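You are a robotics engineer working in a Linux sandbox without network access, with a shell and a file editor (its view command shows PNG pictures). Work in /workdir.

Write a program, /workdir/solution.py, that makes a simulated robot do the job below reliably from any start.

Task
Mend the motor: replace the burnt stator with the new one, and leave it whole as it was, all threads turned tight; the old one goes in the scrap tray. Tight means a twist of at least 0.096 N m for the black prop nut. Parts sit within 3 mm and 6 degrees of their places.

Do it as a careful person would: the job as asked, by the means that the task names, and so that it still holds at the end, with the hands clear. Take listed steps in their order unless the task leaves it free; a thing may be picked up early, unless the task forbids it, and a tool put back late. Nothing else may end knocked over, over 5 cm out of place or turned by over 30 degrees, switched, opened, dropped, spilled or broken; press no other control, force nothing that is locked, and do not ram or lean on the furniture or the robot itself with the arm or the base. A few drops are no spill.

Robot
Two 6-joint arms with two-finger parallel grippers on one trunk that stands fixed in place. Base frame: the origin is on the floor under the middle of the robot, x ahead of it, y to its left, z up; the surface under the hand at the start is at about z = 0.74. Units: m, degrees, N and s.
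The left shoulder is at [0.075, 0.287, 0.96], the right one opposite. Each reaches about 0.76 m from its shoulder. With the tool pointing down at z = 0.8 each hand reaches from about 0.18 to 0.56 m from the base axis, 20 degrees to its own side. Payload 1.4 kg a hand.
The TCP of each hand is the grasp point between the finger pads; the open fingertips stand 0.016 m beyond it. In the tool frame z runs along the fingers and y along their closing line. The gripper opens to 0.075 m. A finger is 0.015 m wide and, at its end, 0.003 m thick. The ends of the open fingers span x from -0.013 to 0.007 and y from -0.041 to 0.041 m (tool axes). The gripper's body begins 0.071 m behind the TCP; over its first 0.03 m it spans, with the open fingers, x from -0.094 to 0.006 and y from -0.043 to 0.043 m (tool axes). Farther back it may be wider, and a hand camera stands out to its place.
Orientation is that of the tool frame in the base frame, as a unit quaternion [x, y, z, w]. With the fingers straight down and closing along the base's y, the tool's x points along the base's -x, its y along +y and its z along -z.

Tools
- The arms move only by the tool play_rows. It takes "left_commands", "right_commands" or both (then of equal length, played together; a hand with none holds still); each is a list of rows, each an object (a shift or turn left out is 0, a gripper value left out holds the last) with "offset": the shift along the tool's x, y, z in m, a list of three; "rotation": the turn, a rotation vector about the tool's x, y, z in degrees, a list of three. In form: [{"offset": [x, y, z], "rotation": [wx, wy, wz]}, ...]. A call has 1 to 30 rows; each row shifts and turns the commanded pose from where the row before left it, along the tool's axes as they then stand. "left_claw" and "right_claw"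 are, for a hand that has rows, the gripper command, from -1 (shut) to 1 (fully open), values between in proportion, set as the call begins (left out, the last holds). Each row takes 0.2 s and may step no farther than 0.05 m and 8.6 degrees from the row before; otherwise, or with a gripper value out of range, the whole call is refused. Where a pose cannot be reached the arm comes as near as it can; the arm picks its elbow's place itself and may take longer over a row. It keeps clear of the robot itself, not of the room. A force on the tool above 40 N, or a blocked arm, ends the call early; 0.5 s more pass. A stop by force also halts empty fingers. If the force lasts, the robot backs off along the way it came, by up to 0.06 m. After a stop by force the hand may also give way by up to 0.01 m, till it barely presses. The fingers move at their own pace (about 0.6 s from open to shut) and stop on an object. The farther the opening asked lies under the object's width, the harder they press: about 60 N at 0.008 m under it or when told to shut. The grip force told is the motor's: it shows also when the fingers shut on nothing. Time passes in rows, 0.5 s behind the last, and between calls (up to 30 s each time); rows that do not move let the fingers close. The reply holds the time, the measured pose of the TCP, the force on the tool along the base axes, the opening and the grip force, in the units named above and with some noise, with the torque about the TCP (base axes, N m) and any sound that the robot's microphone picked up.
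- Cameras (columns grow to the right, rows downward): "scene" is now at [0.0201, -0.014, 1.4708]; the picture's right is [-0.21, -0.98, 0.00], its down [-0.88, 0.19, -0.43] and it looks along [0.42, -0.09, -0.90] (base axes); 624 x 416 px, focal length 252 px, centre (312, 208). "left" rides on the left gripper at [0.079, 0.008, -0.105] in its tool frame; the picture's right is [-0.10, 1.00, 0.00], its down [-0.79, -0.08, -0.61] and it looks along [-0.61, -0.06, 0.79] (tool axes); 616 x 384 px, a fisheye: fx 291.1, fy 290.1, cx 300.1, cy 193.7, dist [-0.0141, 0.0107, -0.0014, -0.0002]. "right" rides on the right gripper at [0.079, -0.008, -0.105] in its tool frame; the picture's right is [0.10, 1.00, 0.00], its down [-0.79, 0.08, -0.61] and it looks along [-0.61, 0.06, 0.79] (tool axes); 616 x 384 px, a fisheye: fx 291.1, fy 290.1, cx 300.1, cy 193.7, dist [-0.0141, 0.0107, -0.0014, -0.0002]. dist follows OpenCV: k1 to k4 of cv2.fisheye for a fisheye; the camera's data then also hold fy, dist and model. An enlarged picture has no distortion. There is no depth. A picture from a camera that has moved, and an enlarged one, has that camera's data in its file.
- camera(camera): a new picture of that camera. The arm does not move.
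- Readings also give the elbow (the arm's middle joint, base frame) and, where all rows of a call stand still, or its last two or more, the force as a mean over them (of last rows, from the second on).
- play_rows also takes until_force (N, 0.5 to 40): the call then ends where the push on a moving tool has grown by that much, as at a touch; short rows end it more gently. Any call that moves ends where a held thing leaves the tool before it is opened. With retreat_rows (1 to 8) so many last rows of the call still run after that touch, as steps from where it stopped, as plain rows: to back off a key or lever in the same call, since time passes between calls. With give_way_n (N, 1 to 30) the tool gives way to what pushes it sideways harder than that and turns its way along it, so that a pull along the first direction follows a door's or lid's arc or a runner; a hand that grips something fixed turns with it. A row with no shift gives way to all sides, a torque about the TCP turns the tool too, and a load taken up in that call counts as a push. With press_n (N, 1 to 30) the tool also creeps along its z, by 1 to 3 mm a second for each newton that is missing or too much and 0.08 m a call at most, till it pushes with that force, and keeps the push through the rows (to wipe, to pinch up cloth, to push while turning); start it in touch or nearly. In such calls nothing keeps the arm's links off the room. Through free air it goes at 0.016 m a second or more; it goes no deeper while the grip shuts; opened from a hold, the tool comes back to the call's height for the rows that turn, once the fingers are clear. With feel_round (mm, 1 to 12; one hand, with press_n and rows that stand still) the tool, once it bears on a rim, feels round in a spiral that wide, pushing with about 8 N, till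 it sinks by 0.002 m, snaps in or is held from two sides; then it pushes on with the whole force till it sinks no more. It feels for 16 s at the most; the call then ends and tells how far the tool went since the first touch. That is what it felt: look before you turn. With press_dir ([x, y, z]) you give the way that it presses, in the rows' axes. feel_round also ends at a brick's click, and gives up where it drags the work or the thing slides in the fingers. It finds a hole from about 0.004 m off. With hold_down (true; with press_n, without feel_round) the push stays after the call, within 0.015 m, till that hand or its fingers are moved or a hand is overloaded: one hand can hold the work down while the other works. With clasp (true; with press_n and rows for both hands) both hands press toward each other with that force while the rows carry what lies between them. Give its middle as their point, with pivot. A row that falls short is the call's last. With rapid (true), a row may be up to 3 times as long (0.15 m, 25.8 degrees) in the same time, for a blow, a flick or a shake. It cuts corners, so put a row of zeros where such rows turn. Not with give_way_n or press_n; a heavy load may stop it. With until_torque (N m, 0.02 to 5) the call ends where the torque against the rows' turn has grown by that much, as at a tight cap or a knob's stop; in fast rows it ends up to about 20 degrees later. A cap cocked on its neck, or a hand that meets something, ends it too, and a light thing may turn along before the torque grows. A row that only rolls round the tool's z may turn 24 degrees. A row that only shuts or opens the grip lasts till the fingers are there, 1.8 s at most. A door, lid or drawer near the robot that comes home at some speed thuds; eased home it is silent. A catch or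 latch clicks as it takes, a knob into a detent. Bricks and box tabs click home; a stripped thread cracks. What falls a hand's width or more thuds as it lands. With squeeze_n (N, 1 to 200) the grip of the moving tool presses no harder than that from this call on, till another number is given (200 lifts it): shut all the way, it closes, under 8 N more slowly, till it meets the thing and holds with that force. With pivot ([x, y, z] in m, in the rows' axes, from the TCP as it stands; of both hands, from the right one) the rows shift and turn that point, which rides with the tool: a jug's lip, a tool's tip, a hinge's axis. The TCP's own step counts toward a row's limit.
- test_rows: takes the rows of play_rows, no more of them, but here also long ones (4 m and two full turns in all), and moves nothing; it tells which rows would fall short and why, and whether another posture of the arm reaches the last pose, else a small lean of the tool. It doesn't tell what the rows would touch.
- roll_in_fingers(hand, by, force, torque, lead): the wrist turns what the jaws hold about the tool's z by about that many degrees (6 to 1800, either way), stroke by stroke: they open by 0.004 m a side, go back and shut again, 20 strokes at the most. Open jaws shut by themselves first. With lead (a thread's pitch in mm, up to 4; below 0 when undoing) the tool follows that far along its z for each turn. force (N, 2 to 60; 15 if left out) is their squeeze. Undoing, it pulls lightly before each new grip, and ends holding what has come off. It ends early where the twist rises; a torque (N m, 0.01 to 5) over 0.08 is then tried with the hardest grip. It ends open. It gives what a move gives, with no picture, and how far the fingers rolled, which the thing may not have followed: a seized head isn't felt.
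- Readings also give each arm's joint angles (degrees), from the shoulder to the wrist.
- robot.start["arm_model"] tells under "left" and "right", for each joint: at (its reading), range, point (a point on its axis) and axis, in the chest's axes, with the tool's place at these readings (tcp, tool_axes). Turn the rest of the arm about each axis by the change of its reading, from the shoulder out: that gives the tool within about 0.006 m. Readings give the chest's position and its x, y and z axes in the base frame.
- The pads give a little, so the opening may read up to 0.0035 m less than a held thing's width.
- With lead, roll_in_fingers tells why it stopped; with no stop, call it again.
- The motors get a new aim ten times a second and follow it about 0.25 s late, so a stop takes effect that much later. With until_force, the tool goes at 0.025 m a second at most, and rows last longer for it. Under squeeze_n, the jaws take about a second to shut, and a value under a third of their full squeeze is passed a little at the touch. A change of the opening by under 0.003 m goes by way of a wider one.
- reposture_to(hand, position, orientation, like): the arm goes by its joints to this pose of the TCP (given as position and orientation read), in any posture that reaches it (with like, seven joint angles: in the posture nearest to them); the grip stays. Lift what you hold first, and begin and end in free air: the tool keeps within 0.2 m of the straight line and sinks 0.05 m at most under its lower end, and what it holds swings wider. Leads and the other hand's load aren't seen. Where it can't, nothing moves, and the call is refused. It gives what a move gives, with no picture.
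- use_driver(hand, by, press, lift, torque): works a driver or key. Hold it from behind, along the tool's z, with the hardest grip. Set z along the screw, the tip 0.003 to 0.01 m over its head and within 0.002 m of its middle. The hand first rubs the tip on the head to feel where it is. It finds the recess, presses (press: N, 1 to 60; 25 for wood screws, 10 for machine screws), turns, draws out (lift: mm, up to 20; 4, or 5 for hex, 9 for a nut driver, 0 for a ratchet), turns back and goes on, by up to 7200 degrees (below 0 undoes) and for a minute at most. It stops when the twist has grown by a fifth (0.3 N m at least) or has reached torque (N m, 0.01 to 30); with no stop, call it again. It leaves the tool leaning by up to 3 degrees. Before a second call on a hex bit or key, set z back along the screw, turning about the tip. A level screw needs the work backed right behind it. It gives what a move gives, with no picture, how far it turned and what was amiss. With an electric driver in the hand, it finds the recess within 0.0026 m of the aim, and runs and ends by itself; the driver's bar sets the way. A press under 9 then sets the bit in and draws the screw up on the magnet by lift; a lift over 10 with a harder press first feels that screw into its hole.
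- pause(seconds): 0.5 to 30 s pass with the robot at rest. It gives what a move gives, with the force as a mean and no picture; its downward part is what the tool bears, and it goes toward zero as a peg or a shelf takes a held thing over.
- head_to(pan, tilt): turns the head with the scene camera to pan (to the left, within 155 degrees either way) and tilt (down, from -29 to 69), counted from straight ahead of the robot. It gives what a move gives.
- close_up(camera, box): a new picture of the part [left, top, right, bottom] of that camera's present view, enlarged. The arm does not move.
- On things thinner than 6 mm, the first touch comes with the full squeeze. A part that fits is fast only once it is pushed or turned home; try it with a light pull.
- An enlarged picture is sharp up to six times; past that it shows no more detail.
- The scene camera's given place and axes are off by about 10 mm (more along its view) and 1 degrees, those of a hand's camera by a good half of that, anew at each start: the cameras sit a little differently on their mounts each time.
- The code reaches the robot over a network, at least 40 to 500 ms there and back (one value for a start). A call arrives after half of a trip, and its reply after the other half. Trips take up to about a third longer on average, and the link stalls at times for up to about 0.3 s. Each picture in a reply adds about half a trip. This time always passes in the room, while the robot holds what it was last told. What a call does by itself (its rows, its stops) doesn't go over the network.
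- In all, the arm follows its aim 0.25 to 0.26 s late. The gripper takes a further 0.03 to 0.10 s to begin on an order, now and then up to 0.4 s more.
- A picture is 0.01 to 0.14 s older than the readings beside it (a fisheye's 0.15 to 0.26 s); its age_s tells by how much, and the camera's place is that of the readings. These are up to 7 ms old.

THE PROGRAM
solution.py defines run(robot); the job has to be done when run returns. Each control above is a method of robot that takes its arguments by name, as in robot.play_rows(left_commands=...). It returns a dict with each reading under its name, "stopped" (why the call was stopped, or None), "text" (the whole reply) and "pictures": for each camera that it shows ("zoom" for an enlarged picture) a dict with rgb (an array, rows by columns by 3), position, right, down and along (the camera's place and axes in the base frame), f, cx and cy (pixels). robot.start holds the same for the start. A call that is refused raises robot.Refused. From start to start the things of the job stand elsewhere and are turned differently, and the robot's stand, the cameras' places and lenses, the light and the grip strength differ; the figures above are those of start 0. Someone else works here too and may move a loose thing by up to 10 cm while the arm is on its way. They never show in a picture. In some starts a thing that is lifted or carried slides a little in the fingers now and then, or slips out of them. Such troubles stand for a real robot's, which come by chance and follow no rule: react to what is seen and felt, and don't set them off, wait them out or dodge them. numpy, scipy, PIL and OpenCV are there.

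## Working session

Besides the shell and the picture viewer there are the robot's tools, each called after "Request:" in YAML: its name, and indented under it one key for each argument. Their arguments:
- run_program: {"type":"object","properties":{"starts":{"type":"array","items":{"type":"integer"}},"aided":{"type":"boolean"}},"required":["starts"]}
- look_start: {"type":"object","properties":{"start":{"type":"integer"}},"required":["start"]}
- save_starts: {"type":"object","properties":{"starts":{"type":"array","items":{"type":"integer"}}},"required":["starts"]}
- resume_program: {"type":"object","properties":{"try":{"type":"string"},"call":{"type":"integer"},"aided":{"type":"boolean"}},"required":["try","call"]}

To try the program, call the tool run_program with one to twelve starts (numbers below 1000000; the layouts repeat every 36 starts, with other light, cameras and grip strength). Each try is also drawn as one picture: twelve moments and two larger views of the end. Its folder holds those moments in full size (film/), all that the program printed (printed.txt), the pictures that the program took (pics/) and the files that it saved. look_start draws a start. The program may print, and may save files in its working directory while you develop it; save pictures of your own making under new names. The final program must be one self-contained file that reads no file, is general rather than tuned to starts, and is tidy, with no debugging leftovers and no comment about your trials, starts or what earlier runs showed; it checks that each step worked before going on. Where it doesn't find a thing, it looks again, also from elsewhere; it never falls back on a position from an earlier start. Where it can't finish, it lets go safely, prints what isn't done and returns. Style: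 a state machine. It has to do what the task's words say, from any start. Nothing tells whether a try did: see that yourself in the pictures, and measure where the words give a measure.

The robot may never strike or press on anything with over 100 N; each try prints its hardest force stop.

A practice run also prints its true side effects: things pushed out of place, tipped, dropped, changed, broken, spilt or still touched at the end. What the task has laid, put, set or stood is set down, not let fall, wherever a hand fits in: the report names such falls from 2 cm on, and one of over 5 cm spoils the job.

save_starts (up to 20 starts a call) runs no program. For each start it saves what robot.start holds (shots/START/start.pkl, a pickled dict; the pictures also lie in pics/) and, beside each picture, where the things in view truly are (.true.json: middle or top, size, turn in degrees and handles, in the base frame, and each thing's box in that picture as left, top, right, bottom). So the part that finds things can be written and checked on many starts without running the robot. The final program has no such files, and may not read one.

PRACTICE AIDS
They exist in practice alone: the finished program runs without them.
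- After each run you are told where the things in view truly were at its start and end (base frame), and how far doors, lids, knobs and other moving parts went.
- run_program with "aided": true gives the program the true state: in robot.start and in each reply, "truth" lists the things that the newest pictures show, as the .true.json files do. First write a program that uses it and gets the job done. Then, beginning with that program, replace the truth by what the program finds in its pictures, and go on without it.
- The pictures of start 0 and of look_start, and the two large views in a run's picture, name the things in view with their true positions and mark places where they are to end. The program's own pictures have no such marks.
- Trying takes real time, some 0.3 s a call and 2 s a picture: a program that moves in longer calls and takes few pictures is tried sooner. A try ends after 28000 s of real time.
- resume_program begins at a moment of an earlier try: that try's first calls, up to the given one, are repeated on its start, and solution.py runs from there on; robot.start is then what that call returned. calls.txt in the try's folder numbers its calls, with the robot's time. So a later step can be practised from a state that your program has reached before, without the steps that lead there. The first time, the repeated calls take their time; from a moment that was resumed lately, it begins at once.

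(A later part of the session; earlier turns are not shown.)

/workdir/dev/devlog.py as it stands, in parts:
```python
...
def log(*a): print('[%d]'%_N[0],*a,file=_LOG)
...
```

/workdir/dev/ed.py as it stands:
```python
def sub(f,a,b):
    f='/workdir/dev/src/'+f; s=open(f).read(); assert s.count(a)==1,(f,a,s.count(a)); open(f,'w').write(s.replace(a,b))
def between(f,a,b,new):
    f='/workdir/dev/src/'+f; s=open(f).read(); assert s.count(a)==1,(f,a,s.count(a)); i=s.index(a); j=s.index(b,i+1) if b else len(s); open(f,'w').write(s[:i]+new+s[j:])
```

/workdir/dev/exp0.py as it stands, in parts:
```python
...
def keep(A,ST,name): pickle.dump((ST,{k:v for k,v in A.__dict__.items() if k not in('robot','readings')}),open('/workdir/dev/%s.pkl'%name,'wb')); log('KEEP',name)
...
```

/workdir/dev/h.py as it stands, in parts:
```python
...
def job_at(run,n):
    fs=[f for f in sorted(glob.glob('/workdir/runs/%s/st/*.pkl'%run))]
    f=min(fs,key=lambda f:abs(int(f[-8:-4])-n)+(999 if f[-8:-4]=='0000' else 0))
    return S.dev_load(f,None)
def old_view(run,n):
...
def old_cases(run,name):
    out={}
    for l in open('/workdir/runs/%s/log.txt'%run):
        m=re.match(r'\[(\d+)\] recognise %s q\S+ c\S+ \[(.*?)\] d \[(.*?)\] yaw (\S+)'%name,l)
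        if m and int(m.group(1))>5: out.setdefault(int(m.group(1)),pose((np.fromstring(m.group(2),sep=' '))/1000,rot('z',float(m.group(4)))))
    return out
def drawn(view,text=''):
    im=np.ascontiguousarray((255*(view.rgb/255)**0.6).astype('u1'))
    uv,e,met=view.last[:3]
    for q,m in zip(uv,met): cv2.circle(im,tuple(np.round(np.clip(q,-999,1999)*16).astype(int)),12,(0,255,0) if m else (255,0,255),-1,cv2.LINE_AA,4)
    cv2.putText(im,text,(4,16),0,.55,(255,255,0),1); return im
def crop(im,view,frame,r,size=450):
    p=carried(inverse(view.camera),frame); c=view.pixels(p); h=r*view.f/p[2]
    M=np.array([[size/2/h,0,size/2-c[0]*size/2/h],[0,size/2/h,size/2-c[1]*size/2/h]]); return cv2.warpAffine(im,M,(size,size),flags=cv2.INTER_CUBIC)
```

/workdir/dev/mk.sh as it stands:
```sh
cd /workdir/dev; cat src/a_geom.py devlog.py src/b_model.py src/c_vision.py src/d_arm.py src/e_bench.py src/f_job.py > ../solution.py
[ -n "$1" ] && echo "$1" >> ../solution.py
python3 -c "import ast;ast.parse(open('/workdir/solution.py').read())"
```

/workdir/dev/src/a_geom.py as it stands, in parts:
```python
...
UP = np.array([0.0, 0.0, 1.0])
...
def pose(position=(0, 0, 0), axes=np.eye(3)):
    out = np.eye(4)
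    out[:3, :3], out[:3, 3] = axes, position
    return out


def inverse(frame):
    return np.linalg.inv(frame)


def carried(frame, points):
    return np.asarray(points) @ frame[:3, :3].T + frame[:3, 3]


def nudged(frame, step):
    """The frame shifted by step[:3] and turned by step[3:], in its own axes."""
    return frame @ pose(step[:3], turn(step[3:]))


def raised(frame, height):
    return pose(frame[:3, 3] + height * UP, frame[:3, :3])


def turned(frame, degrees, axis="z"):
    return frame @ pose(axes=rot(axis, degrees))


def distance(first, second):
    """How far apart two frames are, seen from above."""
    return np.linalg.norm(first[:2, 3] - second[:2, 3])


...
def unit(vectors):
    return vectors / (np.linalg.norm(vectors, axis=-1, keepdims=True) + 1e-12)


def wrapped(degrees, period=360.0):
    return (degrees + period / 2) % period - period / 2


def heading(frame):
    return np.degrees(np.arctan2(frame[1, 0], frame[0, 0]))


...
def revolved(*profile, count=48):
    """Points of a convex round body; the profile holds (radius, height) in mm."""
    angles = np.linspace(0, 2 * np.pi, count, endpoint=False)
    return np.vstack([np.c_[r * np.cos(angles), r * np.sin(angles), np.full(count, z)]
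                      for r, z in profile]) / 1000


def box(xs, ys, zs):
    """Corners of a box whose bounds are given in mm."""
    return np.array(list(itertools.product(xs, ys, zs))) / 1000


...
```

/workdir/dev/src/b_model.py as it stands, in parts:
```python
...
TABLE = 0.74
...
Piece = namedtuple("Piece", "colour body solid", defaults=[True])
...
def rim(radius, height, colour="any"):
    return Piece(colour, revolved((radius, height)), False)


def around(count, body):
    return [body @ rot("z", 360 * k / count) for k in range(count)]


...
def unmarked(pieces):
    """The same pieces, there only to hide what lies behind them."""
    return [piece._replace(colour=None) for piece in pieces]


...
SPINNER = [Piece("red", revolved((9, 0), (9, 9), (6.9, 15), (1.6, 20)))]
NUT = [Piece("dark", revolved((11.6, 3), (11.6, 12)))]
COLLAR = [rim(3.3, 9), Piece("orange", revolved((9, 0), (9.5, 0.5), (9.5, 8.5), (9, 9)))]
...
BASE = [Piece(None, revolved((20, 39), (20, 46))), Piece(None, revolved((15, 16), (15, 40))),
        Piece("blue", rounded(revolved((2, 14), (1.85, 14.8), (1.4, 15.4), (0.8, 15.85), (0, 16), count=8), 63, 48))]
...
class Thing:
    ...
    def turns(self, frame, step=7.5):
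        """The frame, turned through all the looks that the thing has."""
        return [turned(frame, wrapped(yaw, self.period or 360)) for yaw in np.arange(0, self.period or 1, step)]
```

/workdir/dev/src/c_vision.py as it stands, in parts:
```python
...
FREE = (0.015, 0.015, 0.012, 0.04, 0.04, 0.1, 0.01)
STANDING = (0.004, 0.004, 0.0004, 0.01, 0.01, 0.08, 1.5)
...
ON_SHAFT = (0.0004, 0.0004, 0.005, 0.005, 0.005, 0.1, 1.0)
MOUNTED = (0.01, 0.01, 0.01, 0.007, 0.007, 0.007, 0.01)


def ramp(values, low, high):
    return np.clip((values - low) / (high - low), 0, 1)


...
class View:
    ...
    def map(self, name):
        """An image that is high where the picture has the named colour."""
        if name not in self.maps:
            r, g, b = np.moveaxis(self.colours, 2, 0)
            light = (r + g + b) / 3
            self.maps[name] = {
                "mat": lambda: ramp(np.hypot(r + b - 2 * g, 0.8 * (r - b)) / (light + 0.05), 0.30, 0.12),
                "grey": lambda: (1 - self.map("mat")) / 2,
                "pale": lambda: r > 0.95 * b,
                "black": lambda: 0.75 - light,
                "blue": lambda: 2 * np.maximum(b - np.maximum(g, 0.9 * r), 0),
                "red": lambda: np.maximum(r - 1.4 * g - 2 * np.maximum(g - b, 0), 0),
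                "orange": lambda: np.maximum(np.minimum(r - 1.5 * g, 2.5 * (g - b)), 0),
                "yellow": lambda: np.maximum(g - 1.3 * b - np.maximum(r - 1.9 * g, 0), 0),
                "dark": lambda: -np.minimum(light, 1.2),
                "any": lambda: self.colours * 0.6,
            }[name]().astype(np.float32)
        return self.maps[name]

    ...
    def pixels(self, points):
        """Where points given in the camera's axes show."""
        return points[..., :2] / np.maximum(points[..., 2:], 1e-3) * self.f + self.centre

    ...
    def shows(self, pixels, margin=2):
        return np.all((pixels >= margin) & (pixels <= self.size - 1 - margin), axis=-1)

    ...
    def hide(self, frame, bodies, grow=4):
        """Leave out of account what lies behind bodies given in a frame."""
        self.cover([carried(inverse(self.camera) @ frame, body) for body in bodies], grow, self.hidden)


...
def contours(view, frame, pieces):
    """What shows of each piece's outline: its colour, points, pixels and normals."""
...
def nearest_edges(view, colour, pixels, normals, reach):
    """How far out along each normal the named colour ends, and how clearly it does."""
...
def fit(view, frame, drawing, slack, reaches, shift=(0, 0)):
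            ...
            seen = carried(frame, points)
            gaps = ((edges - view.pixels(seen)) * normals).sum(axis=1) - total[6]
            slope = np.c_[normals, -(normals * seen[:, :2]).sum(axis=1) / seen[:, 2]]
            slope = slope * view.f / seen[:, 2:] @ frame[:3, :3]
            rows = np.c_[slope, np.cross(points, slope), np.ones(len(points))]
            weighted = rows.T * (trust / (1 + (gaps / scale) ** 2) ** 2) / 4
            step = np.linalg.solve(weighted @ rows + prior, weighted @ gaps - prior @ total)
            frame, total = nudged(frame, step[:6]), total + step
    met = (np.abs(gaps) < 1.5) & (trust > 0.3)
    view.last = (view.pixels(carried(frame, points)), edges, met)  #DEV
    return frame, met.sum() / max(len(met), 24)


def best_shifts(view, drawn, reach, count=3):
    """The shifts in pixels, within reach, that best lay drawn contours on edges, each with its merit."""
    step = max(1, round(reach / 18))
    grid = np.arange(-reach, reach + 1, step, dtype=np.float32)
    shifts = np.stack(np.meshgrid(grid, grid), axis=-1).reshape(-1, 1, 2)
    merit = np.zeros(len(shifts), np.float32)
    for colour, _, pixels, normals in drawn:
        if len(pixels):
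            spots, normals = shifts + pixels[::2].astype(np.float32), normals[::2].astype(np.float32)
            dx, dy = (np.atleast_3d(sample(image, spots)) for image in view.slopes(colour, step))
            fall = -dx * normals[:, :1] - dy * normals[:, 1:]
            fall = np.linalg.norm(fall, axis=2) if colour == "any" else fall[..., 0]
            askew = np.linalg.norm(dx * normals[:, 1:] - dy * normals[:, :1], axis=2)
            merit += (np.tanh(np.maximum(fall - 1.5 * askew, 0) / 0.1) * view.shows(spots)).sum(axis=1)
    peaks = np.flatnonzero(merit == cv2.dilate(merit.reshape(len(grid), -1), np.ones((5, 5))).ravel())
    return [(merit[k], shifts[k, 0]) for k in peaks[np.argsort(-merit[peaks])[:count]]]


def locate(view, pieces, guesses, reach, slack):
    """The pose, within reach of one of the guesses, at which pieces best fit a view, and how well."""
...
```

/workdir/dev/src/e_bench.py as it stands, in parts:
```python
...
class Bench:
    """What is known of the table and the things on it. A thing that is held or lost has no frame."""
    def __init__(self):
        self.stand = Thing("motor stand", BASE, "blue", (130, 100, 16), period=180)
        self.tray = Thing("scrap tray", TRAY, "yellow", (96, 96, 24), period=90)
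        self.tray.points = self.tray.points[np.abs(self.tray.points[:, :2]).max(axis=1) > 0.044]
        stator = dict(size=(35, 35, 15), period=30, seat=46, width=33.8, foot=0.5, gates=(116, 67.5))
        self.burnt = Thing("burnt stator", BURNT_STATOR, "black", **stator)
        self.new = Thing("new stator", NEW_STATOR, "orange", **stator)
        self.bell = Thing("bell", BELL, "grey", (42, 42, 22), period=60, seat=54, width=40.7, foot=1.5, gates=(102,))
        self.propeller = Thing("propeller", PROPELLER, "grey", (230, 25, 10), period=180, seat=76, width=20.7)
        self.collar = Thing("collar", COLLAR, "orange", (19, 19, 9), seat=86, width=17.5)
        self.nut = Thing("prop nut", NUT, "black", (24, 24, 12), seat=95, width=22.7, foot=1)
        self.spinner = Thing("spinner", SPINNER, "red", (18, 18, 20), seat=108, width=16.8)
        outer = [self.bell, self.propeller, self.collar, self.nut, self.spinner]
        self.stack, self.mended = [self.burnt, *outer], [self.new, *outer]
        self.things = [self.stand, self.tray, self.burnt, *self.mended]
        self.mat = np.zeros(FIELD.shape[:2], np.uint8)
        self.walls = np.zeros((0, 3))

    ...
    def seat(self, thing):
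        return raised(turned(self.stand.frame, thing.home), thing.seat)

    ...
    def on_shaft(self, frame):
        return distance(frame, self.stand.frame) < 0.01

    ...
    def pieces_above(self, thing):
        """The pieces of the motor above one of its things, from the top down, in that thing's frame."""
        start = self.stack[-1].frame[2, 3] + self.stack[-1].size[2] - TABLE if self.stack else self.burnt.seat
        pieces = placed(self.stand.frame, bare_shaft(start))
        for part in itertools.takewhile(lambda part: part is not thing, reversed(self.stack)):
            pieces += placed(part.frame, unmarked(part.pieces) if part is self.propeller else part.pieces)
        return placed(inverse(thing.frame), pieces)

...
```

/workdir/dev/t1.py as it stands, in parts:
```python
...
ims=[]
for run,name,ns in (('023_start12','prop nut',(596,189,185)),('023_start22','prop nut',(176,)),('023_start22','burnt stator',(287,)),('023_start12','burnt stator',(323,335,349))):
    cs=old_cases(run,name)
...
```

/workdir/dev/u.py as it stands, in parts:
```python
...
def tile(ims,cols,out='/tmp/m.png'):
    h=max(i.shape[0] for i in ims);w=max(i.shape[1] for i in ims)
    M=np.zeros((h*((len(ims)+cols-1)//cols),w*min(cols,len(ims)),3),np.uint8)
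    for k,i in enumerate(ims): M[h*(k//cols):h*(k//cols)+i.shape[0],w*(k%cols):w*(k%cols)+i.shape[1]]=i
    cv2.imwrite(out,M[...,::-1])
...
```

View /tmp/m.png

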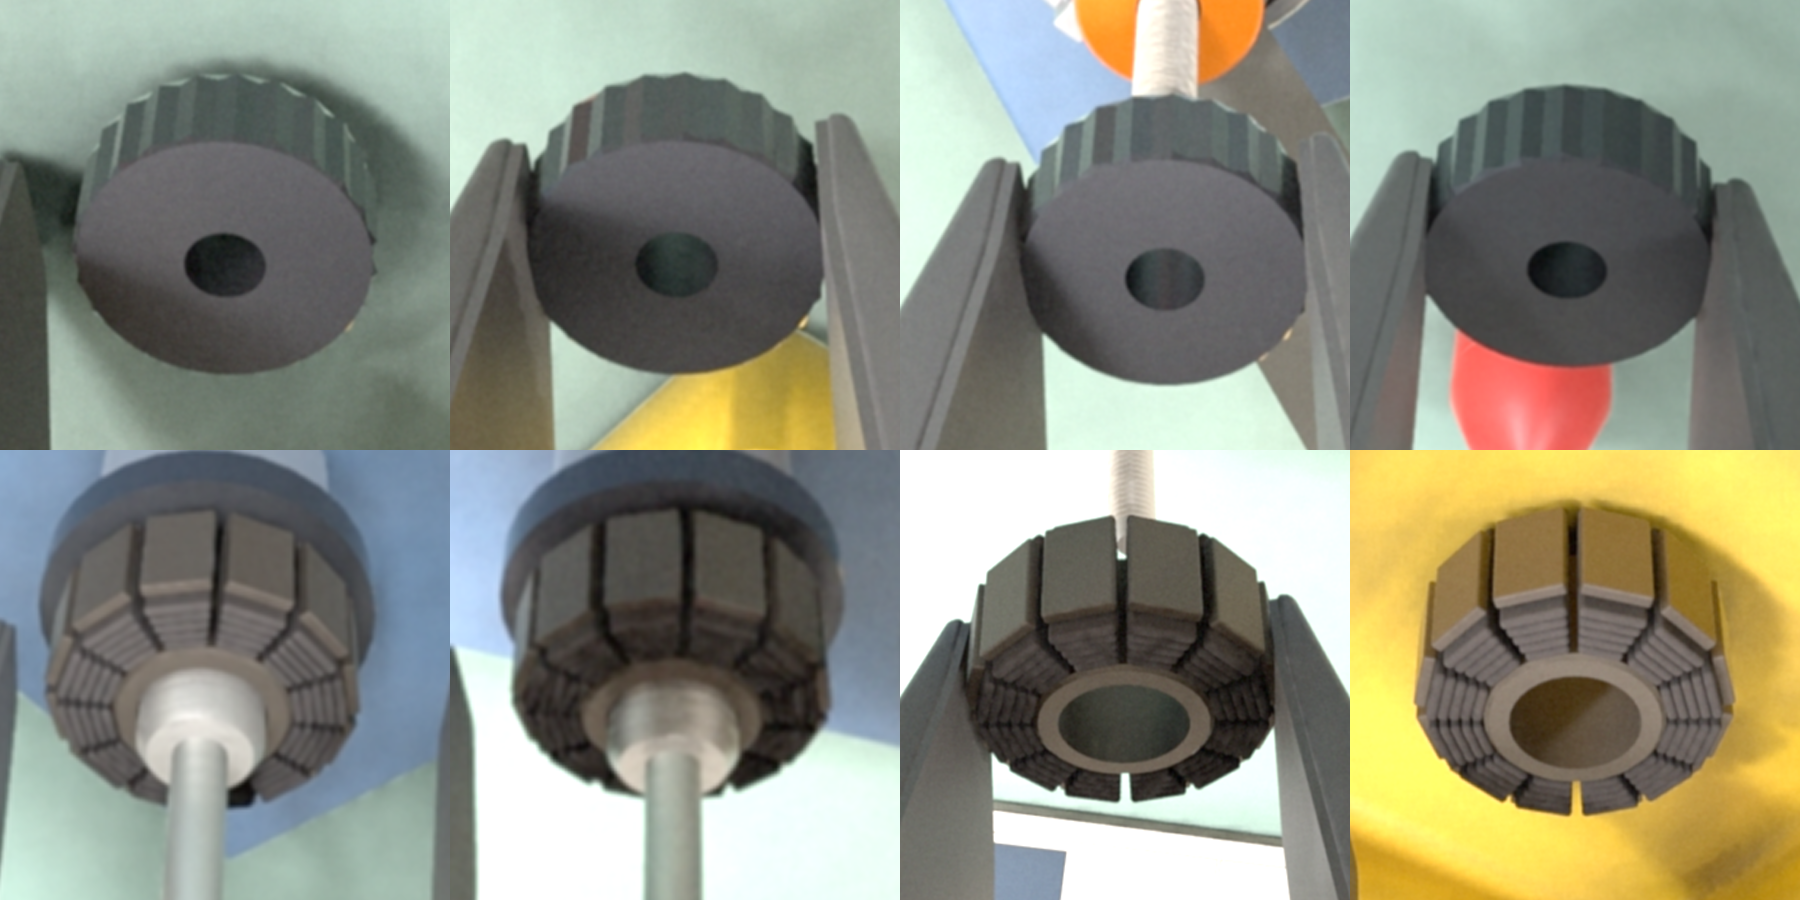

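```bash
cd /workdir/dev; cat > /tmp/e.py <<'E'
from ed import *
sub('c_vision.py','''                "blue": lambda: 2 * np.maximum(b - np.maximum(g, 0.9 * r), 0),
''','''                "blue": lambda: cv2.morphologyEx(2 * np.maximum(b - np.maximum(g, 0.9 * r), 0), cv2.MORPH_CLOSE, LETTERS),
''')
sub('c_vision.py','''                "any": lambda: self.colours * 0.6,
''','''                "any": lambda: self.colours * 0.6,
                "dim": lambda: np.log(np.minimum(self.colours, 1.3) + 0.1) * 0.6,
''')
sub('c_vision.py','''MOUNTED = (0.01, 0.01, 0.01, 0.007, 0.007, 0.007, 0.01)
''','''MOUNTED = (0.01, 0.01, 0.01, 0.007, 0.007, 0.007, 0.01)
# A patch of pixels wider than the strokes of the lettering on the stand.
LETTERS = cv2.getStructuringElement(cv2.MORPH_ELLIPSE, (15, 15))
''')
sub('c_vision.py','''    met = (np.abs(gaps) < 1.5) & (trust > 0.3)''','''    met = (np.abs(gaps) < np.maximum(0.0004 * view.f / seen[:, 2], 1.5)) & (trust > 0.3)''')
E
PYTHONPATH=. python3 /tmp/e.py; sh mk.sh; cat > cal.py <<'E'
from h import *
from scipy.optimize import least_squares
def cases(name,runs,every=1):
    out=[]
    for run in runs:
        for n,fr in list(old_cases(run,name).items())[::every]:
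            v,job=old_view(run,n); b=job.bench; thing=[t for t in b.things if t.name==name][0]
            on=b.on_shaft(fr) and fr[2,3]<TABLE+thing.seat+.008
            if on:
                order=[b.burnt]+b.mended[1:] if thing is not b.new else b.mended
                b.stack=order[:order.index(thing)+1]; thing.frame=fr
                for t in b.stack[:-1]: t.frame=b.seat(t)
                ab=b.pieces_above(b.stand)
                f,q=locate(v,unmarked(ab)+BASE,[b.stand.frame],.02,FREE); f,q=locate(v,ab+BASE,[f],.001,FREE)
                v.camera=b.stand.frame@inverse(f)@v.camera
                v.hide(fr,[p.body for p in b.pieces_above(thing)],2)
                fr=b.seat(thing) if name!='prop nut' else pose((*b.stand.frame[:2,3],fr[2,3]))
                if name!='new stator' and name!='prop nut': fr=raised(b.stand.frame,thing.seat)
                sl=np.array([.0002,.0002,.0002 if name!='prop nut' else .001,.003,.003,.03])
            else:
                fr,q=locate(v,thing.pieces,thing.turns(fr) if thing.is_round else [fr],.008,(.004,.004,.002,.02,.02,.1,.01)); sl=np.array([.003,.003,.003,.02,.02,.2])
            out.append([v,fr,sl,'%s %d %s'%(run[-2:],n,'on' if on else '')])
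    return out
def hull_gap(v,frame,body,edges):
    px=v.pixels(carried(frame,body)); h=px[cv2.convexHull(px.astype('f4'),returnPoints=False)[:,0]]
    s=np.roll(h,-1,0)-h; ok=np.linalg.norm(s,axis=1)>1e-3; h,s=h[ok],s[ok]; nrm=unit(s[:,::-1]*[1,-1])
    return ((edges[:,None]-h[None])*nrm[None]).sum(2).max(1)
def calibrate(make,p0,sig,cs,iters=(6,4,3,3)):
    p=np.array(p0,float); p0=p.copy(); sig=np.broadcast_to(sig,p.shape); X=[np.zeros(6) for c in cs]
    for reach in iters:
        H=np.diag(1/sig**2); g=-(p-p0)/sig**2; keep=[]
        for c,x in zip(cs,X):
            v,fr,sl,_=c; F=inverse(v.camera)@fr; f=nudged(F,x); P=make(p); idx=[i for i,q in enumerate(P) if q.colour]; E=[]
            for i,(col,pts,px,nr) in zip(idx,contours(v,f,P)):
                k=v.shows(px)
                if k.any():
                    gp,st=nearest_edges(v,col,px[k],nr[k],reach); E.append((i,px[k]+gp[:,None]*nr[k],ramp(st,.03,.13)))
            def res(p,x):
                P=make(p); f=nudged(F,x); return np.concatenate([hull_gap(v,f,P[i].body,e) for i,e,_ in E])
            r=res(p,x); w=np.concatenate([t for *_,t in E])/(1+(r/(.4*reach))**2)**2/4
            Jp=np.array([(res(p+.02*e,x)-r)/.02 for e in np.eye(len(p))]).T
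            Jx=np.array([(res(p,x+1e-5*e)-r)/1e-5 for e in np.eye(6)]).T
            A=Jx.T*w@Jx+np.diag(1/sl**2); B=Jx.T*w@Jp; bx=-Jx.T*w@r-x/sl**2
            H+=Jp.T*w@Jp-B.T@np.linalg.solve(A,B); g+=-Jp.T*w@r-B.T@np.linalg.solve(A,bx); keep.append((A,B,bx))
        dp=np.linalg.solve(H,g); p+=dp
        for x,(A,B,bx) in zip(X,keep): x+=np.linalg.solve(A,bx-B@dp)
    print(p.round(2).tolist()); print(np.sqrt(np.diag(np.linalg.inv(H))).round(2).tolist())
    return p,X
def report(P,cs,X,r,slack=STANDING,turns=None,n=8):
    ims=[];txt=[]
    for (v,fr,sl,t),x in zip(cs,X):
        g=nudged(fr,x); f,q=locate(v,P,turns(turned(g,11)) if turns else [pose((.002,.001,0))@g],.005,slack)
        txt.append('%s q%.2f d%.1f y%.0f'%(t,q,1000*distance(f,g),wrapped(heading(f)-heading(g),30)))
        im=crop(drawn(v),v,f[:3,3]+.007*UP,r); cv2.putText(im,txt[-1],(4,16),0,.55,(255,255,0),1); ims.append(im)
    print('; '.join(txt)); tile([ims[int(k)] for k in np.linspace(0,len(ims)-1,min(n,len(ims)))],4)
E
cat > c1.py <<'E'
from cal import *
R=['023_start12','023_start22','023_start10']
cs=cases('prop nut',R,2)
def make(p): return [rim(p[0],12,'dim'),Piece('dim',revolved((p[1],12))),Piece('dim',revolved((p[2],p[3]),(p[2],11)))]
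p,X=calibrate(make,[3.2,11.5,11.7,2],1.,cs)
report(make(p),cs,X,.02)
E
python3 c1.py
```

```text
[3.16, 11.52, 11.72, 3.27]
[0.03, 0.02, 0.04, 0.09]
12 44 on q0.93 d0.1 y-0; 12 51 on q0.92 d0.1 y-0; 12 83 on q0.91 d0.1 y-0; 12 118 on q0.96 d0.1 y-0; 12 163 on q0.94 d0.1 y0; 12 185  q0.92 d0.0 y0; 12 202  q0.95 d0.0 y-0; 12 596  q0.90 d0.0 y-0; 22 40 on q0.81 d0.2 y0; 22 46 on q0.96 d0.1 y0; 22 80 on q0.90 d0.0 y0; 22 116 on q0.89 d0.0 y1; 22 160 on q0.84 d0.0 y-0; 22 172  q0.95 d0.0 y-0; 22 186  q0.90 d0.0 y-0; 10 71 on q0.95 d0.0 y1; 10 77 on q0.91 d0.2 y-0; 10 114 on q0.98 d0.1 y-0; 10 150 on q1.00 d0.0 y0; 10 194 on q0.98 d0.1 y-0; 10 221  q0.94 d0.0 y0; 10 236  q0.92 d0.0 y-0
```

View /tmp/m.png

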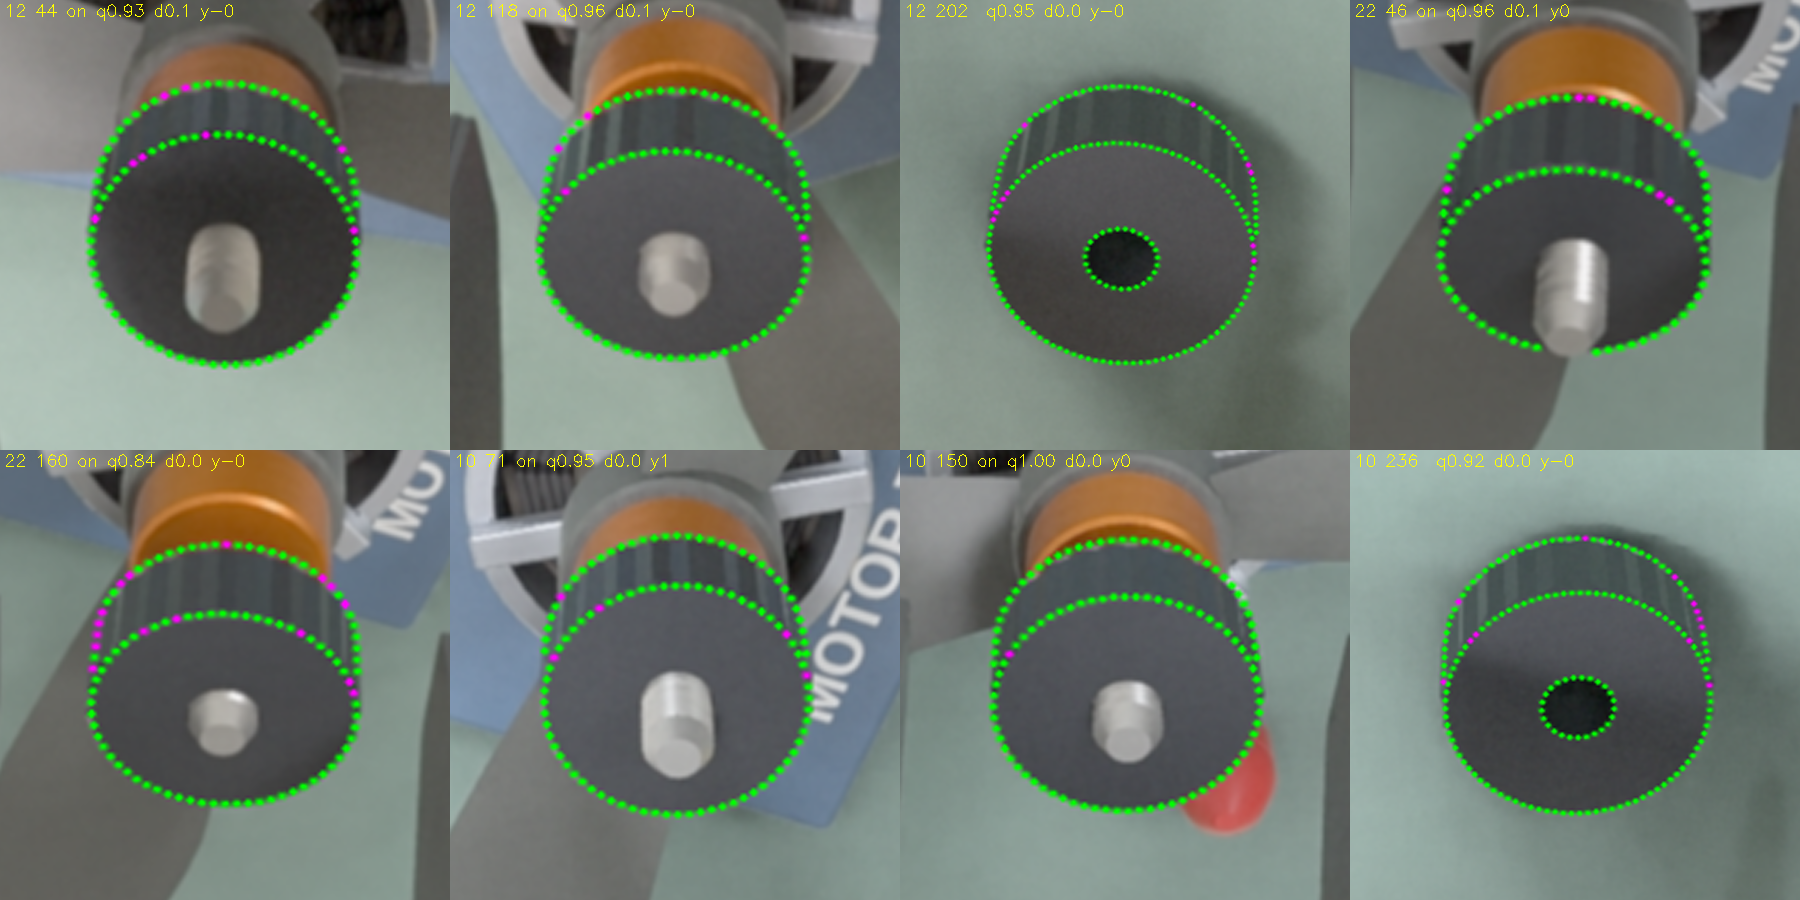

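```bash
cd /workdir/dev; cat > /tmp/e.py <<'E'
from ed import *
sub('c_vision.py','''if colour == "any" else fall[..., 0]''','''if fall.shape[2] > 1 else fall[..., 0]''')
sub('b_model.py','''NUT = [Piece("dark", revolved((11.6, 3), (11.6, 12)))]''','''NUT = [rim(3.15, 12, "dim"), Piece("dim", revolved((11.5, 12))), Piece("dim", revolved((11.7, 3.25), (11.7, 11)))]''')
E
PYTHONPATH=. python3 /tmp/e.py; sh mk.sh; cat > c2.py <<'E'
from cal import *
R=['023_start12','023_start22']
cs=cases('burnt stator',R)+cases('new stator',R)
def make(p):
    W=np.vstack(around(12, box((p[2],), (-3, 3), (p[3],))))
    T=np.vstack(around(12, box((p[4],), (-p[5], p[5]), (p[7],))))
    return [rim(p[0],p[8],'dim'),Piece('dim',revolved((p[1],p[8]))),Piece('dim',np.vstack([W,T])),
      *(Piece('dim',b,False) for b in around(12,box((p[4],),(-p[5],p[5]),(p[6],p[7]))))]
p0=[7.35,10,15.9,14.7,17.5,3.8,0.9,12.5,14.6]
for c in cs:
    g,q=locate(c[0],make(p0),[turned(c[1],a) for a in (-15,-7.5,0,7.5)],.003,ON_SHAFT if 'on' in c[3] else STANDING)
    c[1]=pose(c[1][:3,3] if 'on' in c[3] else g[:3,3],g[:3,:3])
p,X=calibrate(make,p0,1.,cs)
report(make(p),cs,X,.028,turns=Bench().new.turns)
print([round(wrapped(heading(nudged(c[1],x)),30),1) for c,x in zip(cs,X) if 'on' in c[3]])
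E
python3 c2.py
```

```text
[7.32, 9.92, 15.58, 14.55, 17.38, 3.82, 0.48, 12.28, 14.45]
[0.02, 0.02, 0.08, 0.12, 0.02, 0.01, 0.11, 0.11, 0.11]
12 313 on q0.88 d0.0 y0; 12 316 on q0.93 d0.1 y0; 12 320 on q0.91 d0.1 y-0; 12 323 on q0.93 d0.1 y-0; 12 335  q0.92 d0.2 y0; 12 339  q0.89 d0.1 y-0; 12 349  q0.88 d0.0 y-0; 22 276 on q0.96 d0.1 y-0; 22 280 on q0.95 d0.1 y-0; 22 284 on q0.94 d0.1 y0; 22 287 on q0.91 d0.1 y0; 12 351  q0.86 d0.3 y0; 12 366  q0.80 d0.1 y-0; 12 371  q0.80 d1.2 y1; 12 375  q0.81 d0.1 y0; 12 382  q0.89 d0.2 y-0; 12 384  q0.89 d0.1 y0; 12 393  q0.87 d0.1 y0; 12 399  q0.85 d0.0 y0; 12 403  q0.91 d0.0 y-0; 12 421  q0.90 d0.0 y0; 12 448 on q0.91 d0.0 y0
[np.float64(12.1), np.float64(12.4), np.float64(12.3), np.float64(12.4), np.float64(9.6), np.float64(9.5), np.float64(9.6), np.float64(9.5), np.float64(2.9)]
```

View /tmp/m.png

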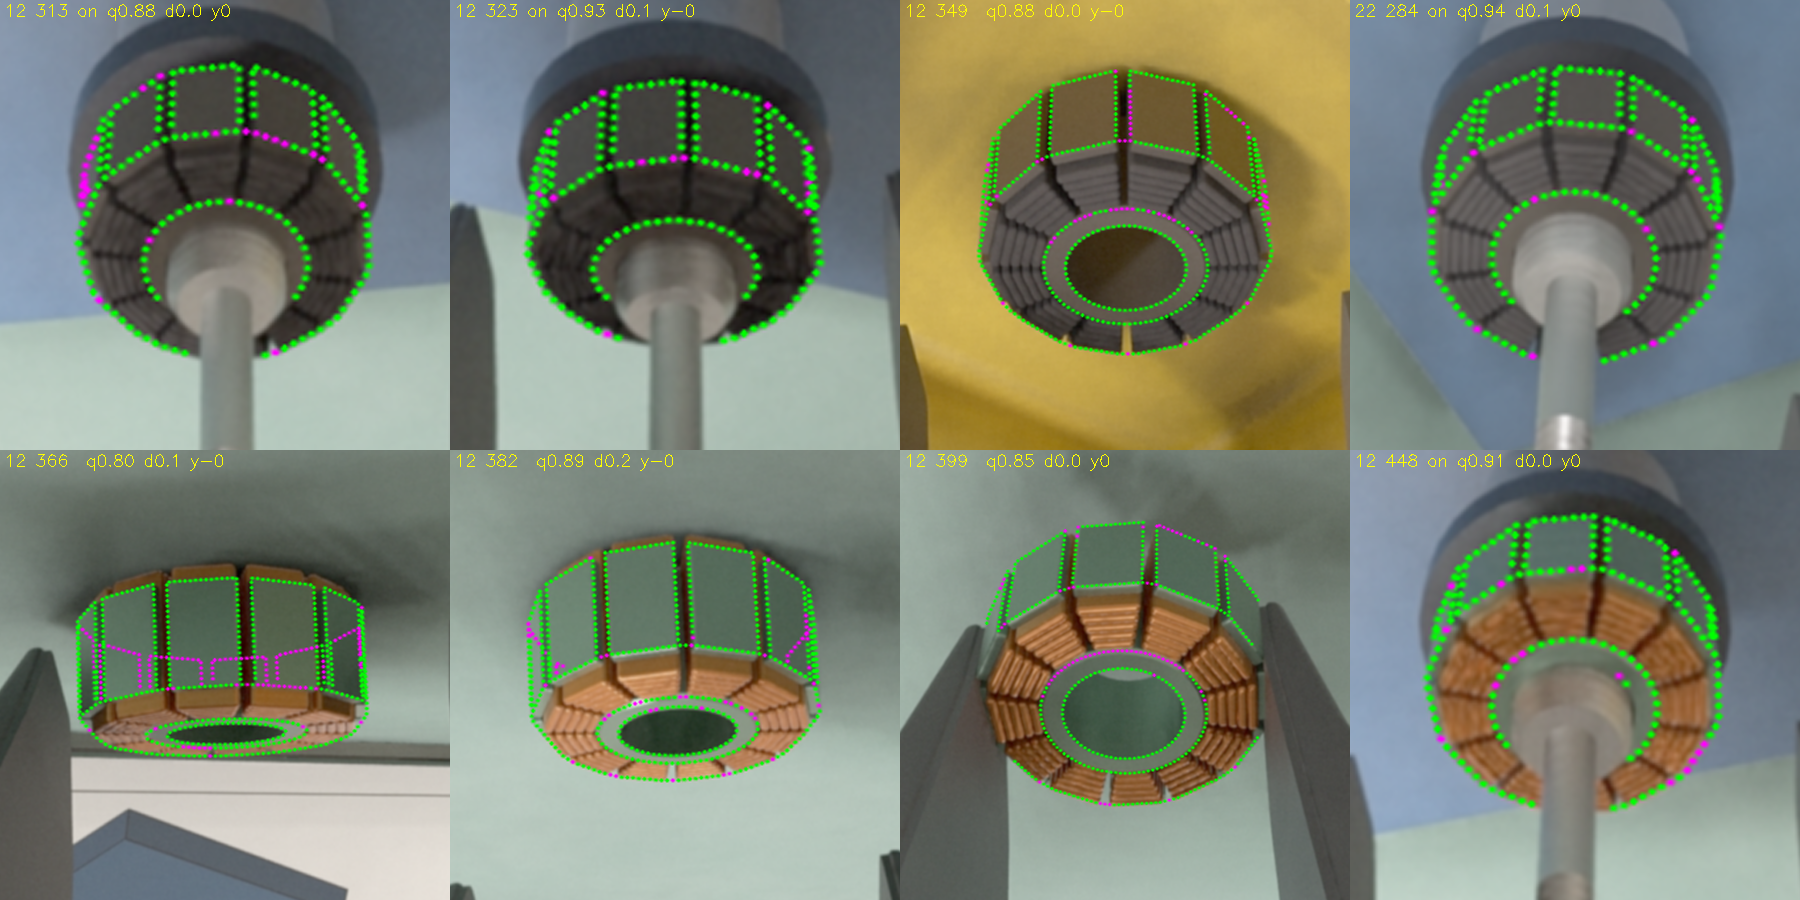

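```bash
cd /workdir/dev; cat > c3.py <<'E'
from cal import *
R=['023_start12','023_start22','023_start10']
cs=cases('propeller',R)
for c in cases('prop nut',R,2)+cases('collar',R[1:]):
    if 'on' in c[3]:
        b=job_at('023_start'+c[3][:2],100).bench; b.stack=b.stack[:5]
        for t in b.stack: t.frame=raised(b.stand.frame,t.seat)
        b.nut.frame=raised(b.nut.frame,.003)
        c[0].hide(b.propeller.frame,[p.body for p in b.pieces_above(b.propeller)],6)
        cs.append([c[0],b.propeller.frame,np.array([.0002,.0002,.0002,.003,.003,.03]),c[3]])
rs=np.array([11,25,40,55,70,85,100,108,115])
def make(p):
    B=np.array([q for r,h,hi,lo in zip(rs,p[:9],p[9:18],p[18:27]) for q in((r,h,hi),(r,-h,lo))])/1000
    return [rim(p[27],10,'dim'),Piece('dim',revolved((p[28],10))),Piece(None,box((-13,13),(-6,6),(3,8))),*(Piece('dim',b) for b in around(2,B)),Piece('dim',revolved((p[29],p[30]),(p[29],9.5)))]
p0=[6.3,9.1,11.5,12.6,12,10.2,8,5.5,2.5, 8,8.5,8.5,8.1,7.6,7.1,6.5,6.3,6.1, 3,3,3.1,3.3,3.8,4.1,4.7,4.9,5.1, 3.3,10.6,11,.2]
p,X=calibrate(make,p0,.4,cs,(8,6,4,3,3))
report(make(p),cs,X,.07)
E
python3 c3.py
```

```text
[6.83, 9.31, 11.53, 12.91, 11.86, 10.99, 8.0, 5.36, 2.24, 8.66, 8.91, 8.93, 8.18, 8.01, 7.18, 6.6, 6.24, 6.02, 3.36, 3.41, 3.31, 3.52, 4.16, 4.41, 4.83, 4.88, 5.13, 3.13, 11.0, 11.06, 0.81]
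[0.03, 0.02, 0.02, 0.02, 0.07, 0.03, 0.11, 0.22, 0.26, 0.15, 0.12, 0.12, 0.12, 0.32, 0.13, 0.28, 0.31, 0.28, 0.17, 0.12, 0.12, 0.12, 0.28, 0.15, 0.29, 0.32, 0.3, 0.03, 0.02, 0.05, 0.17]
12 235 on q0.79 d0.1 y0; 12 238 on q0.83 d0.1 y-0; 12 251  q0.88 d0.0 y-0; 12 255  q0.88 d0.0 y-0; 12 262  q0.81 d0.0 y-0; 12 491  q0.78 d0.0 y0; 12 500  q0.78 d0.0 y0; 12 506  q0.89 d0.1 y0; 12 510  q0.90 d0.0 y-0; 12 523  q0.87 d0.0 y-0; 12 544 on q0.79 d0.1 y-0; 22 217 on q0.95 d0.3 y-0; 22 220 on q0.94 d0.4 y-0; 22 230  q0.86 d0.0 y0; 22 234  q0.87 d0.0 y-0; 22 243  q0.86 d0.1 y-0; 10 266 on q0.96 d0.1 y0; 10 269 on q0.96 d0.1 y0; 10 279  q0.92 d0.0 y0; 10 283  q0.89 d0.0 y-0; 10 291  q0.87 d0.0 y-0; 12 44 on q0.92 d0.2 y-0; 12 51 on q0.80 d0.0 y0; 12 83 on q0.81 d0.0 y0; 12 118 on q0.79 d0.2 y0; 12 163 on q0.83 d0.0 y0; 22 40 on q0.87 d0.1 y0; 22 46 on q0.96 d0.2 y-0; 22 80 on q0.95 d0.2 y-0; 22 116 on q0.95 d0.1 y0; 22 160 on q0.95 d0.0 y-0; 10 71 on q0.97 d0.1 y-0; 10 77 on q0.88 d0.0 y0; 10 114 on q0.88 d0.0 y-0; 10 150 on q0.89 d0.0 y-0; 10 194 on q0.88 d0.1 y-0; 22 188 on q0.97 d0.5 y-0; 22 191 on q0.96 d0.5 y-0; 10 238 on q0.97 d0.1 y0; 10 241 on q0.96 d0.1 y0
```

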